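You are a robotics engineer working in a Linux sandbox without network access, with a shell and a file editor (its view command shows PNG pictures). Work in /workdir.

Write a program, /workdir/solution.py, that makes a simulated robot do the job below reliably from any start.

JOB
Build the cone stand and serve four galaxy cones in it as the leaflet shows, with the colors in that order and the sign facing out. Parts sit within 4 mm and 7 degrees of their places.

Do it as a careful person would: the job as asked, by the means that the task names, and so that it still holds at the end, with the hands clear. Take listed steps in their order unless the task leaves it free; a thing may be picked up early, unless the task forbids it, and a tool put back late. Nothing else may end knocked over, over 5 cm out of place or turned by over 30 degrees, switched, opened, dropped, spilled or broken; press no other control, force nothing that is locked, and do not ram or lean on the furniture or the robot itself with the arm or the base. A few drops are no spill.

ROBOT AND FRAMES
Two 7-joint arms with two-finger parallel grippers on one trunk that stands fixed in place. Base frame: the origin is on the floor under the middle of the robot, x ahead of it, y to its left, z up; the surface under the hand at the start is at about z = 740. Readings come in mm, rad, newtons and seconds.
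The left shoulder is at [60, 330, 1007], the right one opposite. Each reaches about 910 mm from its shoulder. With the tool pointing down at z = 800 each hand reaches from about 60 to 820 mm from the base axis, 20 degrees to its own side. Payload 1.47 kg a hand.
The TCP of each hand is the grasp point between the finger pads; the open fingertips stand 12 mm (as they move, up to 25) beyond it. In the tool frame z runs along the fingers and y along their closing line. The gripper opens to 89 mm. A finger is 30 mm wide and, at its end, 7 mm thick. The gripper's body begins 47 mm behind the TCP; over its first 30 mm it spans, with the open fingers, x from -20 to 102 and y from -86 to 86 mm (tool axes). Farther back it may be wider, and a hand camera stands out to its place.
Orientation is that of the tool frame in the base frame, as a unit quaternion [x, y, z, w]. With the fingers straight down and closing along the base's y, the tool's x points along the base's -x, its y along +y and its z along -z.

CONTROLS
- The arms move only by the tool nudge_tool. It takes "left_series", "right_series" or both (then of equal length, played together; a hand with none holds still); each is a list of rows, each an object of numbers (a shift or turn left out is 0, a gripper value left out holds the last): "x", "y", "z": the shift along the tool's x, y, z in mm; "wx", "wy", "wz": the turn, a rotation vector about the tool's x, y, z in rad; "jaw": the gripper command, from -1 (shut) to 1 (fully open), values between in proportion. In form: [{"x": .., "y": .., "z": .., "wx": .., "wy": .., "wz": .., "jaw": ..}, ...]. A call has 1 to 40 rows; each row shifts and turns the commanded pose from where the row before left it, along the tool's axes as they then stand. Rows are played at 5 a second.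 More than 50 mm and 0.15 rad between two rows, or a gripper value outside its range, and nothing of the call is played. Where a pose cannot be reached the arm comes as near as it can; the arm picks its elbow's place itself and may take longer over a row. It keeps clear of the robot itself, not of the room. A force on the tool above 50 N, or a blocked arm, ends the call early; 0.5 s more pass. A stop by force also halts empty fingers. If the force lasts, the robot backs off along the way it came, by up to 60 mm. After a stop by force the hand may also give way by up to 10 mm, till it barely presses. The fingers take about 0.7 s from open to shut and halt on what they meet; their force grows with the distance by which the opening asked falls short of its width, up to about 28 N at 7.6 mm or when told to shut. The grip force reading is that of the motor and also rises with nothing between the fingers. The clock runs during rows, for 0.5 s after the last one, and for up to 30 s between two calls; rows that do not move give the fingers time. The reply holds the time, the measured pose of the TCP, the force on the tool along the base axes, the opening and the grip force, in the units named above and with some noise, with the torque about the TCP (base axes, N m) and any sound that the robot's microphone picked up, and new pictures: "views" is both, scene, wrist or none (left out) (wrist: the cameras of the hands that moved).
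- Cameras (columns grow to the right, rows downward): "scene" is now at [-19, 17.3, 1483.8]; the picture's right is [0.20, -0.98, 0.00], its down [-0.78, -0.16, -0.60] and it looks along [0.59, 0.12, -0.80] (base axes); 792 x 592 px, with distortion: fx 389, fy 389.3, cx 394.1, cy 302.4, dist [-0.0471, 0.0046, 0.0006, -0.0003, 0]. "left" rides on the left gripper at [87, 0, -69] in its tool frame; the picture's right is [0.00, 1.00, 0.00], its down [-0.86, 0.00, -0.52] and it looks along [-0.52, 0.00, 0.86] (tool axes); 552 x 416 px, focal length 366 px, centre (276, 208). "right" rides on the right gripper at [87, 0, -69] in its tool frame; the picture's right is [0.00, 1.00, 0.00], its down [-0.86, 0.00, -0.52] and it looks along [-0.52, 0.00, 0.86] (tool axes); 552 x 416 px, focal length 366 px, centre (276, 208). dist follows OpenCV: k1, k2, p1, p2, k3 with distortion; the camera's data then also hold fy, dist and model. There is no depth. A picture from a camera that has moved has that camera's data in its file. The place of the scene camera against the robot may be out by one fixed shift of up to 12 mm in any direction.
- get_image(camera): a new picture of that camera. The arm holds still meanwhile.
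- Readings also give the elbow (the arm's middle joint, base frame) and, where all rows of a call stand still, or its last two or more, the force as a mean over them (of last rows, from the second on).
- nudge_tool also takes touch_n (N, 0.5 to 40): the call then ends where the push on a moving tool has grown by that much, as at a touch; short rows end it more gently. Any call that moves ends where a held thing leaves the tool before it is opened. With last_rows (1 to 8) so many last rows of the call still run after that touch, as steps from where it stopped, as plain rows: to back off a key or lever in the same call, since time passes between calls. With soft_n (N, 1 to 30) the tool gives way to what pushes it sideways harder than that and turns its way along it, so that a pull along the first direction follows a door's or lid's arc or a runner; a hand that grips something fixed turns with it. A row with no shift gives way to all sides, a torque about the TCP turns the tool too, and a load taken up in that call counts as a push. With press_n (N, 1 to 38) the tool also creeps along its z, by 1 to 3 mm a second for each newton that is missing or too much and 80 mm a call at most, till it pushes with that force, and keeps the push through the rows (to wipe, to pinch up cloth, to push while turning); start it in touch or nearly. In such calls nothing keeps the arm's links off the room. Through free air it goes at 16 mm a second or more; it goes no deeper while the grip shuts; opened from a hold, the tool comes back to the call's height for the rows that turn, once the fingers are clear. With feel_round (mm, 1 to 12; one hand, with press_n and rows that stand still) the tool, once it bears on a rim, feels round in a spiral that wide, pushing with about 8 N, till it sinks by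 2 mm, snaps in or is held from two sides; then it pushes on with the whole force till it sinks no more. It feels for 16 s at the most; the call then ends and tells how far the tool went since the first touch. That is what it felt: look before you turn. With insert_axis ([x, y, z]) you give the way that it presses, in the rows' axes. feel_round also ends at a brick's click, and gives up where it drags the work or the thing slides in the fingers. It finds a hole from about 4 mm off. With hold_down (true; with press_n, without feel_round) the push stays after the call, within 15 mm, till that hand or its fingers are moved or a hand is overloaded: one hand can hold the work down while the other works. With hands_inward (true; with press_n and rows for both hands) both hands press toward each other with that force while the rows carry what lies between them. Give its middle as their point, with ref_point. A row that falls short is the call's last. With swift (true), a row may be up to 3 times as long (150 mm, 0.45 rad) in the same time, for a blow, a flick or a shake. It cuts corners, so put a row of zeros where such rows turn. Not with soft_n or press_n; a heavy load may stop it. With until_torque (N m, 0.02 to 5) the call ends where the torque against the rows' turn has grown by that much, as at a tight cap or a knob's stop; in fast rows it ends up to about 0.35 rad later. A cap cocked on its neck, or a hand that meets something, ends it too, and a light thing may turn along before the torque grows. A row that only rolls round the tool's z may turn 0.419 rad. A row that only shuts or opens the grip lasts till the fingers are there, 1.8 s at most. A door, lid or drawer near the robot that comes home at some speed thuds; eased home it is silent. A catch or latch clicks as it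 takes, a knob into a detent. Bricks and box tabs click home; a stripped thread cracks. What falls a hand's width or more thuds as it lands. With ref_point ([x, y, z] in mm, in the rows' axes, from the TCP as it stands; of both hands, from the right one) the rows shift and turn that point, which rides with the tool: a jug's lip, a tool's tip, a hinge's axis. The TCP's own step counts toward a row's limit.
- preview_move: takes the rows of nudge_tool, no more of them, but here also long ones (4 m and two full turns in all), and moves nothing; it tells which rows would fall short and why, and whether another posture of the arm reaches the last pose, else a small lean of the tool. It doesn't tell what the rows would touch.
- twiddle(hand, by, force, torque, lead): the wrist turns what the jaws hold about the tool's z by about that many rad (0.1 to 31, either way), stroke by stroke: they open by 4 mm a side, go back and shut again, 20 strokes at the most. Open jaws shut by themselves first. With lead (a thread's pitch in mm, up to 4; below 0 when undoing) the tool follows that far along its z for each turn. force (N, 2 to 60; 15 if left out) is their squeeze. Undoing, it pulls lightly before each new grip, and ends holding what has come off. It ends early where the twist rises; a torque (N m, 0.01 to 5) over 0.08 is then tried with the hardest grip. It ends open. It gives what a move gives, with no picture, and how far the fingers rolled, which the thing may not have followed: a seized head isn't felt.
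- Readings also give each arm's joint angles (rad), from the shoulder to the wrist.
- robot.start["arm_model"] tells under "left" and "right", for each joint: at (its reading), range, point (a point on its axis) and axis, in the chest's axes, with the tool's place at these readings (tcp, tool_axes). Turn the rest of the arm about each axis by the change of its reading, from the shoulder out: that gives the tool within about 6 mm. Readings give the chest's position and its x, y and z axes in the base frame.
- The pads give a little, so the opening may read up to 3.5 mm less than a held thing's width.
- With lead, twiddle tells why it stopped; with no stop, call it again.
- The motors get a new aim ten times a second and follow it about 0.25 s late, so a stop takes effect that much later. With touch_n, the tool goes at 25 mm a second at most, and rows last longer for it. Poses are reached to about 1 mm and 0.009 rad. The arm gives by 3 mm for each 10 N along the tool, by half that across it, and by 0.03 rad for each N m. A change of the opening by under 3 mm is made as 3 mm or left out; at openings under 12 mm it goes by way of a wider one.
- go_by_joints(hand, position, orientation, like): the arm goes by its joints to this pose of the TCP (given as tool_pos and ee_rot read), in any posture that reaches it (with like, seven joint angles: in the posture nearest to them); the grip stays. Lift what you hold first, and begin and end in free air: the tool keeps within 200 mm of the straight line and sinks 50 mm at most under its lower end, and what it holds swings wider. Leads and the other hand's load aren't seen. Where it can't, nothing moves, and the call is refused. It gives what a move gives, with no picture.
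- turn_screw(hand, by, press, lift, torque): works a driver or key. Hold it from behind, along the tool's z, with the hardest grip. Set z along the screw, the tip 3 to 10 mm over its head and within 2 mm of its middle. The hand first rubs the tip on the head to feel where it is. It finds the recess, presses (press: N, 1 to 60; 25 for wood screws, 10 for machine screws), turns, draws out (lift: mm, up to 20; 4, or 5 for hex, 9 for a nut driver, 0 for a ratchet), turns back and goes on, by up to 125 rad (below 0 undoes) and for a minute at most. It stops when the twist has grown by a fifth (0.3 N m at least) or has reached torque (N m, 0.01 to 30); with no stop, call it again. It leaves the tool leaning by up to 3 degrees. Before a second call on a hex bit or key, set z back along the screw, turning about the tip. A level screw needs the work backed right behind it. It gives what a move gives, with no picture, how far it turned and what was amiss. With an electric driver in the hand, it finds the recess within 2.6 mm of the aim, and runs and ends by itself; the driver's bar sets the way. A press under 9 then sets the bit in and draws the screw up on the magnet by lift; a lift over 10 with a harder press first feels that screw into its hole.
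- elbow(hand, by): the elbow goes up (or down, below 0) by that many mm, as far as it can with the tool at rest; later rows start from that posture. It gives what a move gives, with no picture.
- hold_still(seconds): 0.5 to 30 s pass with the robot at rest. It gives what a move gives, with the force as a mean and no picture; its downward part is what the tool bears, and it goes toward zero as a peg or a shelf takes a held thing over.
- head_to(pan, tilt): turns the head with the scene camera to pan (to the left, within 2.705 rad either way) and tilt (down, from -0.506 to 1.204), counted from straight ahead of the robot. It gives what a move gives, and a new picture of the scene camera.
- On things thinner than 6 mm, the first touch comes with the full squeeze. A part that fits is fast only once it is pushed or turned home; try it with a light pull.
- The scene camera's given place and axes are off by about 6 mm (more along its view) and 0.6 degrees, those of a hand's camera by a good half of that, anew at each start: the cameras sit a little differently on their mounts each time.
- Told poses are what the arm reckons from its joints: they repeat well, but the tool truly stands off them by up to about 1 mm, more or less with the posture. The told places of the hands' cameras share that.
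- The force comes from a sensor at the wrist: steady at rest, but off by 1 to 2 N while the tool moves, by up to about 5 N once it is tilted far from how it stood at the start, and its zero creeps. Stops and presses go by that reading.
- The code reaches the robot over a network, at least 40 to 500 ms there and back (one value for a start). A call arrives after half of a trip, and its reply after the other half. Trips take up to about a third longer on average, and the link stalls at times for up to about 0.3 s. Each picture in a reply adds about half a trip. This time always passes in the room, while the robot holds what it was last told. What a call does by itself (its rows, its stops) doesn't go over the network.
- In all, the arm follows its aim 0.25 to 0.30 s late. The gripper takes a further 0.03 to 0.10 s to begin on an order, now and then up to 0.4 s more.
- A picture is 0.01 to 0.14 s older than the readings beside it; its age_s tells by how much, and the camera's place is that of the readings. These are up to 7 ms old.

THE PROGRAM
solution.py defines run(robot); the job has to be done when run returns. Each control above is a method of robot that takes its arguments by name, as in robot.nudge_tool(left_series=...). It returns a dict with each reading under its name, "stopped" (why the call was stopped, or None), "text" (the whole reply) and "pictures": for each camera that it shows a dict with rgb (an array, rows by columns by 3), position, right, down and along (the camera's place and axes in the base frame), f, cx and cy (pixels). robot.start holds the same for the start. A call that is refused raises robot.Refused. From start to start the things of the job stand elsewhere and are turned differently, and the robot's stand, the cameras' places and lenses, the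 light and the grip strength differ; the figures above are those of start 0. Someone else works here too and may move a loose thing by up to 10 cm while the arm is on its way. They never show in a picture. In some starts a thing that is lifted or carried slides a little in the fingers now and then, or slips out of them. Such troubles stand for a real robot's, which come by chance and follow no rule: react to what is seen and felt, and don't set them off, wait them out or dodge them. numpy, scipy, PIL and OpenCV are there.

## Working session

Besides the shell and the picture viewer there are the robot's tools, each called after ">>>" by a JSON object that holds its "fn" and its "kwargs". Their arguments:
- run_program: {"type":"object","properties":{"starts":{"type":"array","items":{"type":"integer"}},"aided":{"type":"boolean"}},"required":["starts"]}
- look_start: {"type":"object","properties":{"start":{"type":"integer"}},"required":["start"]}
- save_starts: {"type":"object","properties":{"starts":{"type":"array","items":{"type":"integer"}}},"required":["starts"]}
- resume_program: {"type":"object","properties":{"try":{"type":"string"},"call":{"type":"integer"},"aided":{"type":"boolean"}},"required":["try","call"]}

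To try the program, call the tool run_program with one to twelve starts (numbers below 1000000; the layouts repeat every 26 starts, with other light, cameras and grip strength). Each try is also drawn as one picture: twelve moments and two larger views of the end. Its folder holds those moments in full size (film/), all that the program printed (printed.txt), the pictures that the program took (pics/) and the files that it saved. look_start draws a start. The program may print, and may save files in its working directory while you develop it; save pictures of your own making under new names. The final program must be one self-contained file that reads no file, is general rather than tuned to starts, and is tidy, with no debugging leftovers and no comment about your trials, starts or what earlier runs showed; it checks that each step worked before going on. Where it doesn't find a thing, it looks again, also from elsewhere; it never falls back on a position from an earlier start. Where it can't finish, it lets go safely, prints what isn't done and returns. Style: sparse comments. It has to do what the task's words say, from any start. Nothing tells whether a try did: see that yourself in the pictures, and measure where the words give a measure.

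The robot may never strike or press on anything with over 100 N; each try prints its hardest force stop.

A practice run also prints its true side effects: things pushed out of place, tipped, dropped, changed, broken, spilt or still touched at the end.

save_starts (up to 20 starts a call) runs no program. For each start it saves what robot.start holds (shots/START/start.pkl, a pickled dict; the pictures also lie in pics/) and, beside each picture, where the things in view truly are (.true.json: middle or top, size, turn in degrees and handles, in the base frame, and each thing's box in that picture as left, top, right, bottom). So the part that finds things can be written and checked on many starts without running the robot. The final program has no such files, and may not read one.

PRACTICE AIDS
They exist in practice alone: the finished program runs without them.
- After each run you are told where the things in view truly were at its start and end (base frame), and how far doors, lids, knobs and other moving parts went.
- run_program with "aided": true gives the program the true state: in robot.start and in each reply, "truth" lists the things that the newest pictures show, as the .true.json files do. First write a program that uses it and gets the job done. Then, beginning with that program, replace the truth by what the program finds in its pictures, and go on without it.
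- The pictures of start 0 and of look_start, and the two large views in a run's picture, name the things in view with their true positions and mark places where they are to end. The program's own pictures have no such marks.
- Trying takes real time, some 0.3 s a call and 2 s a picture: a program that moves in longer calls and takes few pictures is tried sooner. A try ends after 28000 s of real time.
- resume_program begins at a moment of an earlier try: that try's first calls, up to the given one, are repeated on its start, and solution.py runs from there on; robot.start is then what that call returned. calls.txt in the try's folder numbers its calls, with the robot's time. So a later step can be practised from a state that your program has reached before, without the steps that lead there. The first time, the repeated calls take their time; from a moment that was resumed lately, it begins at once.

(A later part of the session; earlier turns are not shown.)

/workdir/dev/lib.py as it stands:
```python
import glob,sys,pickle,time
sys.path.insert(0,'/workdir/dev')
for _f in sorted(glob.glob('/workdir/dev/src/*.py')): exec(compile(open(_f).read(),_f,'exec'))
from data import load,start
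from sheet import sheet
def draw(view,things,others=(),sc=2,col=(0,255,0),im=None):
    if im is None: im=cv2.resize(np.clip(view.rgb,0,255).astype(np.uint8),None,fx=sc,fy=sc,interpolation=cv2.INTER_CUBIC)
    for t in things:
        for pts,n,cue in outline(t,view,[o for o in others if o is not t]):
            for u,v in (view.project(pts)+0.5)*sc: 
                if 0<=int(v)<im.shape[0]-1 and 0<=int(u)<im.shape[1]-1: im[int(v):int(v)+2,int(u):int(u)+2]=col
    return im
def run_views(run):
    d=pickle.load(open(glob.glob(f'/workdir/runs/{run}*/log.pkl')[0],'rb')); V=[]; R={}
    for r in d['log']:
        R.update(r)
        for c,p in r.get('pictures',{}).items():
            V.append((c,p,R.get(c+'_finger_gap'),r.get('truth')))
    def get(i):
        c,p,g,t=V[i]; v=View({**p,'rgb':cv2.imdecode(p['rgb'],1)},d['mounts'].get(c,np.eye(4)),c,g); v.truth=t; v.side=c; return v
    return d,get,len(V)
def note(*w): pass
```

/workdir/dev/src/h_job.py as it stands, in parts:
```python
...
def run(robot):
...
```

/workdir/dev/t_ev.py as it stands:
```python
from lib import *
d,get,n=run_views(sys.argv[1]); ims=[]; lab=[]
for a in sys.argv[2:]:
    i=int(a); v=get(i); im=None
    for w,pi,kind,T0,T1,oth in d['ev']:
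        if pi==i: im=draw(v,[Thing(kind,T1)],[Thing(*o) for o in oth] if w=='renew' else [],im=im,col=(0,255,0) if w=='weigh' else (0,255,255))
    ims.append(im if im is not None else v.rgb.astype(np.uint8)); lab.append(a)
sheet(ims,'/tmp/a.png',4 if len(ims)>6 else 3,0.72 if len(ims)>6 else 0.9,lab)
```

```bash
cd /workdir/dev; export OMP_NUM_THREADS=1 OPENBLAS_NUM_THREADS=1; cat t_end.py; python3 t_sum.py 041 | sed -E 's/ \[p[0-9]+ (still|stand) [^]]*\]//g' | grep -E "==|trouble|relay|seek|drag|cpu|i[0-9]+\.[0-9] i" | cut -c1-330
```

```text
"""offsets of parts from their nominal places (in the base's frame), from the last truth seen"""
from lib import *
for f in sorted(sum([glob.glob(f'/workdir/runs/{a}*/log.pkl') for a in sys.argv[1:]],[])):
    d=pickle.load(open(f,'rb')); base=[Thing(*w) for w in d['world'] if w[0]=='base'][0]; seen={}
    for r in d['log']:
        for x in r.get('truth') or []:
            k=[k for k,nm in dict(sign='sign',pillar='pillar',rail='rail',cone='waffle',ball='ball',wafer='wafer r').items() if nm in x['name']]
            if 'stand base' in x['name']: b=x
            if not k: continue
            p=carry(inverse(base.T),[x['centre']])[0]
            for i,S in enumerate(SEATS[k[0]]):
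                if np.linalg.norm(p-S[:3,3])<12: seen[k[0],i]=(p-S[:3,3],x['tilt'])
    print(f.split('/')[-2],'base err',(base.p-b['centre']).round(1),*[f"{k[:2]}{i}:{o[0]:.0f},{o[1]:.0f}"+(f',z{o[2]:.0f}' if abs(o[2])>1.5 else '')+(f'/{t}°' if 1<t<179 else '') for (k,i),(o,t) in sorted(seen.items(),key=lambda s:PLACES.index(s[0])) if k not in('sign','pillar')])
== 041_start121
240: cone(345,348)>0 L3 g-1.1/8N [p56 weigh cone d1.2/0.1° s0.86 e1.2/2°] i9.3 i9.1 i8.8 i-1.1
292: cone(606,633)>relay L8 g-1.3/8N [p63 rest 4.34]
365: cone(891,482)>relay L11 g-2.2/5N [p77 rest 5.02] [p80 renew cone d3.7/1.8° s0.87 e2.1/2°]
402: cone(392,206)>2 L4 g-2.2/4N i11.3 i11.3 i1.4
445: [p87 drag 110 inf] g-0.4
474: cone(876,641)>relay L19 g-1.6/4N [p97 rest 4.31]
572: pink ball(427,-208)>1 L8 [p113 tumble pink ball d0.4/0.1° s0.25] [p113 renew pink ball d0.0/0.2° s0.24] [p113 trouble the pink ball is no longer where it was]
584: [p116 check topping board d4.0/0.0° s0.97] [p116 check blue ball d4.9/10.2° s0.91 e3.7/1°] [p116 tumble ball d4.2/27.3° s0.20] [p116 seek ball@[379, -120, 763] 0.93 ]
cpu 162 1617s
== 041_start136
348: [p72 drag 110 inf] g-0.4 [p78 check cone d5.1/6.3° s0.95 e1.0/1°]
378: cone(897,487)>relay L15 g-0.1/9N [p82 rest 7.52]
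cpu 129 1504s
== 041_start139
122: pillar(604,-309)>0 R2 g-0.3 i-0.3 [p37 tumble pillar d0.1/0.1° s0.31 e0.7/0°] [p37 renew pillar d0.8/0.2° s0.31 e0.6/0°] [p37 trouble the pillar didn't stay where it was put]
159: [p40 tumble pillar d8.5/35.9° s0.63] [p40 tumble pillar d27.4/33.6° s0.57] [p40 seek pillar@[677, 206, 792] 0.83 ]
208: rail(650,372)>0 L2 g0.0 [p51 weigh rail d0.1/0.3° s0.97 e2.1/0°] i4.7 i8.5 i4.3 i3.9 i4.3 i4.2 i4.6 i-0.4
351: cone(703,555)>2 L8 g-0.6/7N i9.8 i9.3 i8.7 i-1.1
405: cone(899,492)>relay L15 g-1.4/5N [p81 rest 10.55]
cpu 138 1297s
== 041_start150
74: sign(799,-214)>0 R6 [p24 trouble the sign has to be taken another way]
91: sign(798,-214)>0 R7 g0.0 [p29 weigh sign d0.9/0.4° s0.86 e1.7/1°] [p30 weigh sign d1.6/1.3° s0.96 e2.6/0°] i9.8 i8.9 i11.0 i9.4 i2.5
153: pillar(387,-276)>0 R2 g-0.3 [p38 trouble the pillar is no longer in the right hand]
175: [p41 check base d3.6/0.0° s0.97 e3.9/0°] [p41 check rail d1.9/0.4° s0.82 e3.2/0°] [p41 check cone board d1.6/0.0° s0.47] [p41 check sign d1.0/0.4° s0.27 e4.2/0°] [p41 seek sign@[412, 236, 766] 0.69 ] [p41 seek sign@[452, 325, 744] 0.47] [p41 seek sign@[431, 311, 744] 0.45] [p41 seek sign@[456, 214, 775] 0.31 ] [p41 seek sig
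254: pillar(558,-4)>1 R0 g-0.3 i7.9 i7.6 i0.7
297: rail(651,373)>0 L2 [p62 renew rail d2.3/0.5° s0.39 e0.6/0°] [p63 tumble rail d0.0/0.0° s0.34 e0.6/0°] [p63 renew rail d0.4/0.1° s0.34 e0.6/0°] [p63 trouble the rail is no longer where it was]
310: [p66 seek rail@[651, 372, 764] 0.96 ]
475: cone(874,443)>relay L15 g-1.8/6N [p98 rest 17.56] [p99 weigh cone d2.8/2.8° s0.99 e2.2/1°] [p101 tumble cone d71.7/61.5° s0.97 e0.6/0°] [p101 renew cone d71.8/62.1° s0.94 e0.6/0°]
513: cone(609,-480)>3 R4 g-2.2/8N i9.7 i9.5 i-0.3
cpu 314 1522s
== 041_start151
234: cone(409,224)>0 L4 g-1.3/8N [p56 weigh cone d1.9/2.1° s0.99 e2.6/2°] i9.2 i-0.6
537: wafer(616,-247)>0 R3 g-0.2/4N [p112 renew blue ball d3.4/3.0° sNone e4.4/2°] i25.0 i25.2 i25.2 [p113 renew blue ball d3.4/3.0° sNone e4.2/2°] i25.1 i25.3 i25.3 i24.5 i25.8 i25.4 i25.1 i25.8 i25.2 [p114 renew blue ball d3.4/3.0° sNone e5.3/2°] i24.9 i25.1 i25.5 i25.2 i25.1 i24.9 i25.2 i25.0 i23.9 [p114 trouble the wafer does
cpu 118 1194s
```

```bash
cd /workdir/dev; export OMP_NUM_THREADS=1 OPENBLAS_NUM_THREADS=1; python3 t_end.py 041; python3 t_sum.py 041_start150 | sed -n 3,9p | cut -c1-900; python3 t_sum.py 041_start151 | sed -n 14,18p | cut -c1-100,330-900; python3 - <<'E'
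import subprocess,cv2,numpy as np
ims=[]
for r,ps in (('041_start139','36 37'),('041_start150','62 63'),('041_start151','112 114')):
    subprocess.run(f'python3 t_ev.py {r} {ps}',shell=True); ims.append(cv2.imread('/tmp/a.png')[:,:994])
cv2.imwrite('/tmp/a.png',np.vstack(ims))
E
```

```text
041_start121 base err [ 1.1 -0.3  0.6] ra0:1,-1 co0:1,-1 co1:1,0 co2:1,-1 co3:-0,-1 ba0:2,-1 ba1:4,1 ba2:2,-2 ba3:3,-1 wa0:3,-1 wa1:5,1 wa2:1,-3
041_start136 base err [-0.3 -0.6  0.6] ra0:-0,1 co0:-1,-0 co1:0,0 co2:1,1 co3:-0,-1 ba0:-3,-1 ba1:2,-1 ba2:3,1 ba3:-1,-3 wa0:-3,-1 wa1:2,-1 wa2:4,0
041_start139 base err [-1.7  0.5  0.4] ra0:-2,-0 co0:-2,-1 co1:-1,-0 co2:-2,1 co3:-1,1/2° ba0:-4,-3 ba1:-4,1 ba2:-4,0 ba3:-4,1/2° wa0:-3,-4 wa1:-4,1 wa2:-5,-1
041_start150 base err [0.7 0.6 0.5] ra0:0,0 co0:0,1/2° co1:0,-0/2° co2:1,1 co3:-0,1 ba0:-4,3/2° ba1:-3,-1/2° ba2:3,2 ba3:-3,3 wa0:-5,4/2° wa1:-5,-1/2° wa2:3,3
041_start151 base err [0.7 0.6 0.3] ra0:0,0 co0:-1,1/2° co1:0,-0/2° co2:0,-1 co3:0,-0/2° ba0:-3,4/2° ba1:-3,-0/2° ba2:0,-2 ba3:3,3/2° wa0:-4,6/2° wa1:-4,1/2° wa2:0,-1
74: sign(799,-214)>0 R6 [p24 trouble the sign has to be taken another way]
91: sign(798,-214)>0 R7 g0.0 [p29 weigh sign d0.9/0.4° s0.86 e1.7/1°] [p30 weigh sign d1.6/1.3° s0.96 e2.6/0°] i9.8 i8.9 i11.0 i9.4 i2.5
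153: pillar(387,-276)>0 R2 g-0.3 [p38 trouble the pillar is no longer in the right hand]
175: [p41 check base d3.6/0.0° s0.97 e3.9/0°] [p41 check rail d1.9/0.4° s0.82 e3.2/0°] [p41 check cone board d1.6/0.0° s0.47] [p41 check sign d1.0/0.4° s0.27 e4.2/0°] [p41 seek sign@[412, 236, 766] 0.69 ] [p41 seek sign@[452, 325, 744] 0.47] [p41 seek sign@[431, 311, 744] 0.45] [p41 seek sign@[456, 214, 775] 0.31 ] [p41 seek sign@[456, 214, 774] 0.31 ] [p41 tumble pillar d40.3/59.6° s0.58] [p41 tumble pillar d38.1/86.5° s0.05] [p41 seek pillar@[354, 45, 782] 0.50 ] [p47 check base d3.2/0.0° s0.69 e1.2/0°] [p47 check cone board d1.6/0.0° s0.47] [p47 tumble sign d20.8/17.4° s0.72] [p47 tumble sign d4.9/6.5° s0.48] [p47 seek sign@[456, 209, 774] 0.98 ] [p47 tumble pillar d58.3/87.3° s0.34] [p47 seek pillar@[217, -48, 752] 0.83]
209: pillar(217,-48)>0 R11 g-0.3 [p52 weigh pillar d1.2/0.4° s0.78 e2.3/1°] i3.7 [p54 renew pillar d3.9/0.3° s0.77 e1.0/0°]
254: pillar(558,-4)>1 R0 g-0.3 i7.9 i7.6 i0.7
297: rail(651,373)>0 L2 [p62 renew rail d2.3/0.5° s0.39 e0.6/0°] [p63 tumble rail d0.0/0.0° s0.34 e0.6/0°] [p63 renew rail d0.4/0.1° s0.34 e0.6/0°] [p63 trouble the rail is no longer where it was]
496: black ball(922,-191)>2 R18 g0.4 i0.5
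537: wafer(616,-247)>0 R3 g-0.2/4N [p112 renew blue ball d3.4/3.0° sNone e4.4/2°] i25.0 i25.2 i25.2 sn't go in]
640: [p114 rest 17.16] [p115 weigh wafer d1.5/3.2° s0.57 e0.5/0°] [p120 check blue ball d5.5/3.8° s0
663: wafer(481,1)>0 L0 g-0.2/4N i-1.3
701: wafer(653,-248)>1 R2 g-0.2/6N i-0.0
```

View /tmp/a.png

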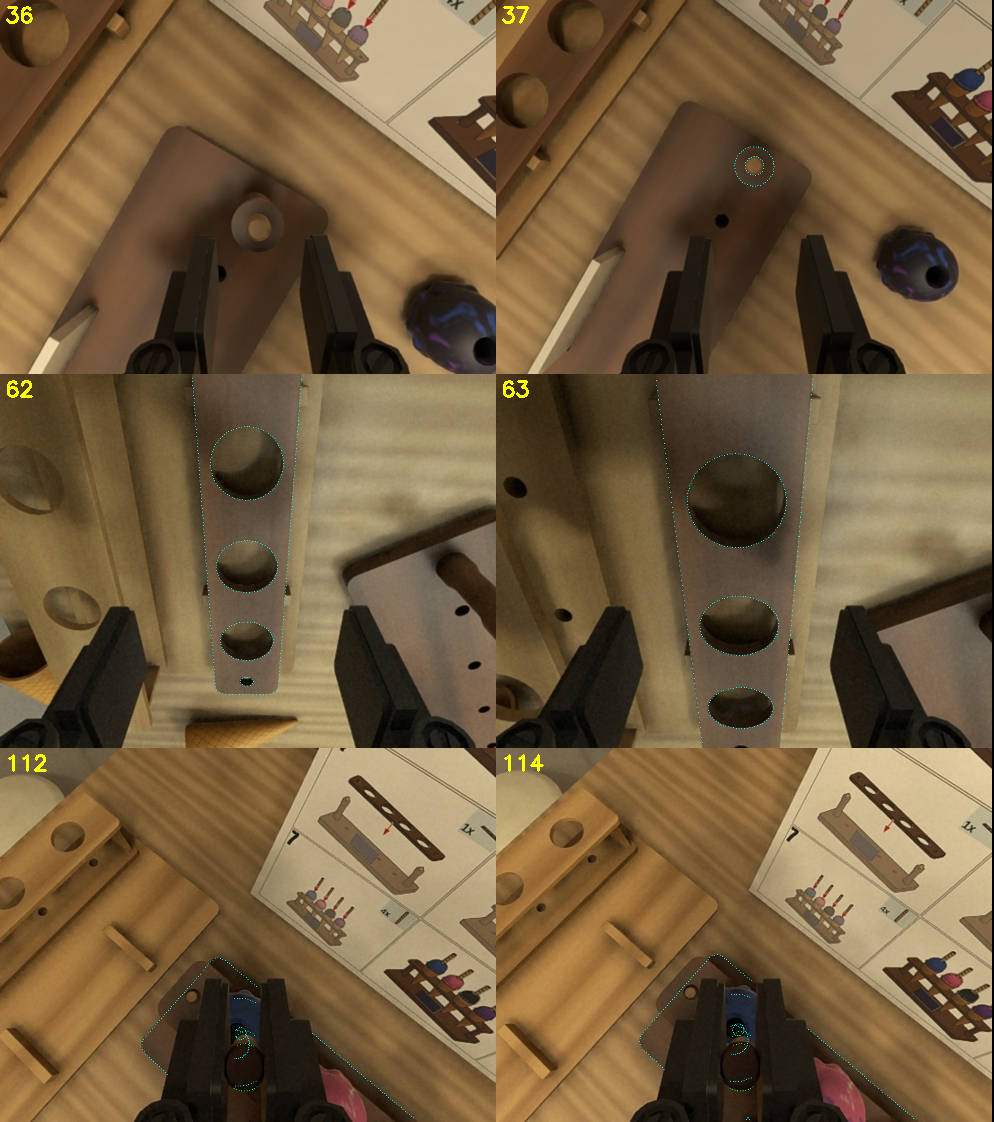

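```bash
cd /workdir/dev; wc -l src/*.py; cat h.py; cat build.py
```

```text
   145 src/a_geometry.py
   181 src/b_models.py
   250 src/c_vision.py
   205 src/d_search.py
   259 src/e_arm.py
   265 src/f_grips.py
   262 src/g_table.py
   413 src/h_job.py
  1980 total
import pickle,traceback,io,time as _time
class Rec:
    def __init__(s,r): s.r=r; s.start=r.start; s.Refused=r.Refused; s.log=[]; s.n=0; s.t=0
    def __getattr__(s,n):
        def f(**k):
            try: x=getattr(s.r,n)(**k)
            finally: s.n+=1
            y={a:b for a,b in x.items() if a!='text'}; y['call']=(n,k); y['n']=s.n
            if x.get('pictures'):
                y['pictures']={c:{**p,'rgb':cv2.imencode('.jpg',p['rgb'],[1,96])[1]} for c,p in x['pictures'].items()}
                s.npic+=1
            s.log.append(y); s.t=x.get('clock',s.t); s.t0=s.t0 or s.t
            if s.t-s.t0>LIMIT: raise RuntimeError('time limit')
            return x
        return f
    npic=0; t0=0
LIMIT=1700
_R=None;_J=None;_OUT=open('notes.txt','w');_EV=[];_CK={};_STATE=None
def dump_state(J):
    keep={k:v for k,v in J.__dict__.items() if k not in('robot','arms') and not callable(v)}; pool=[]
    def enc(x):
        if isinstance(x,Thing):
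            if x not in pool: pool.append(x)
            return ('THING',pool.index(x))
        if isinstance(x,Arm): return ('ARM',J.arms.index(x))
        if isinstance(x,dict): return {k:enc(v) for k,v in x.items()}
        if isinstance(x,list): return [enc(v) for v in x]
        return x
    rest=enc(keep); arms=[enc({k:getattr(a,k) for k in('mount','asked','load','source')}) for a in J.arms]
    return pickle.dumps({'things':[{k:v for k,v in t.__dict__.items() if k!='model'} for t in pool],'rest':rest,'arms':arms})
def load_state(J,b):
    d=pickle.loads(b); th=[]
    for x in d['things']:
        t=Thing(x['kind'],x['T']); t.__dict__.update(x); th.append(t)
    def dec(x):
        if isinstance(x,tuple) and len(x)==2 and isinstance(x[0],str) and x[0]=='THING': return th[x[1]]
        if isinstance(x,tuple) and len(x)==2 and isinstance(x[0],str) and x[0]=='ARM': return J.arms[x[1]]
        if isinstance(x,dict): return {k:dec(v) for k,v in x.items()}
        if isinstance(x,list): return [dec(v) for v in x]
        return x
    J.__dict__.update(dec(d['rest']))
    for a,m in zip(J.arms,d['arms']): a.__dict__.update(dec(m))
def _f(x):
    if isinstance(x,Thing): return f'{x}@{x.p.round(0).astype(int).tolist()}'+(f'^{x.T[:3,2].round(2).tolist()}' if x.T[2,2]<.999 else '')
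    if isinstance(x,(float,np.floating)): return f'{x:.2f}'
    if isinstance(x,(np.ndarray,tuple)): return str(np.round(x,1).tolist())
    return str(x)
def _true(t):
    nm={'cone':'waffle','ball':f'{t.colour} ice','base':'stand base'}.get(t.kind,t.kind)
    for r in _R.log[::-1]:
        if r.get('truth'):
            c=[x for x in r['truth'] if nm in x['name']]
            if not c: return ''
            x=min(c,key=lambda x:np.linalg.norm(t.p-x['centre']))
            if np.linalg.norm(t.p-x['centre'])>25: return ' err?'
            return f" err{(t.p-x['centre']).round(1).tolist()} tilt{angle(t.axis,UP):.1f}/{x['tilt']}"
    return ''
def note(*w):
    s=f'[{_R.n} p{_R.npic-1} {_R.t:.0f}s] '
    if w[0] in('renew','weigh','check','stand','tumble'):
        d=w[2].p-w[1].p; s+=f'{w[0]} {w[1]} {w[2].p.round(1).tolist()} d{d.round(1).tolist()} {angle(w[1].axis,w[2].axis):.1f}deg '+' '.join(map(_f,w[3:]))+_true(w[2])
        if w[0]=='check' and (w[3] is None or (w[3]>0.62 and np.linalg.norm(d)<1.5)): return
        _EV.append((w[0],_R.npic-1,w[1].kind,w[1].T.copy(),w[2].T.copy(),[(t.kind,t.T.copy(),t.colour) for t in _J.things if t is not w[1]]))
    elif w[0]=='still':
        s+=f'still {w[1]} {w[1].p.round(1).tolist()} d[0,0,0] 0.0deg 1.0'+_true(w[1]); _EV.append(('weigh',_R.npic-1,w[1].kind,w[1].T.copy(),w[1].T.copy(),[]))
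    elif w[0]=='step':
        _CK[_R.n]=dump_state(_J); s+='step '+' '.join(map(_f,w[1:]))
    else: s+=' '.join(map(_f,w))
    _OUT.write(s+'\n'); _OUT.flush()
_run=run
def run(robot):
    global _R,_J
    _R=Rec(robot); t0=_time.process_time()
    init=Job.__init__
    def new_init(s,r):
        global _J
        _J=s; init(s,r)
        if _STATE: _R.n=_STATE[0]; load_state(s,_STATE[1]); s.survey=lambda:None; s.begun=True
    Job.__init__=new_init
    try: _run(_R)
    except Exception: print(traceback.format_exc()[-600:]); _OUT.write(traceback.format_exc())
    finally:
        pickle.dump({'log':_R.log,'mounts':{a.side:a.mount for a in _J.arms},'ev':_EV,'ck':_CK,'world':[(t.kind,t.T,t.colour) for t in _J.things]},open('log.pkl','wb'))
        _OUT.write(f'cpu {_time.process_time()-t0:.0f}\n'); _OUT.flush()
import glob,sys,pickle
src=''.join(open(f).read().rstrip('\n')+'\n' if i==0 else '\n\n'+open(f).read().strip('\n')+'\n' for i,f in enumerate(sorted(glob.glob('/workdir/dev/src/*.py'))))
for extra in sys.argv[1:]:
    if ':' in extra:
        run,n=extra.split(':'); ck=pickle.load(open(glob.glob(f'/workdir/runs/{run}*/log.pkl')[0],'rb'))['ck']
        src+=f'\n_STATE=({n},{ck[int(n)]!r})\n'
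    else: src+='\n\n'+open('/workdir/dev/'+extra).read()
open('/workdir/solution.py','w').write(src)
```

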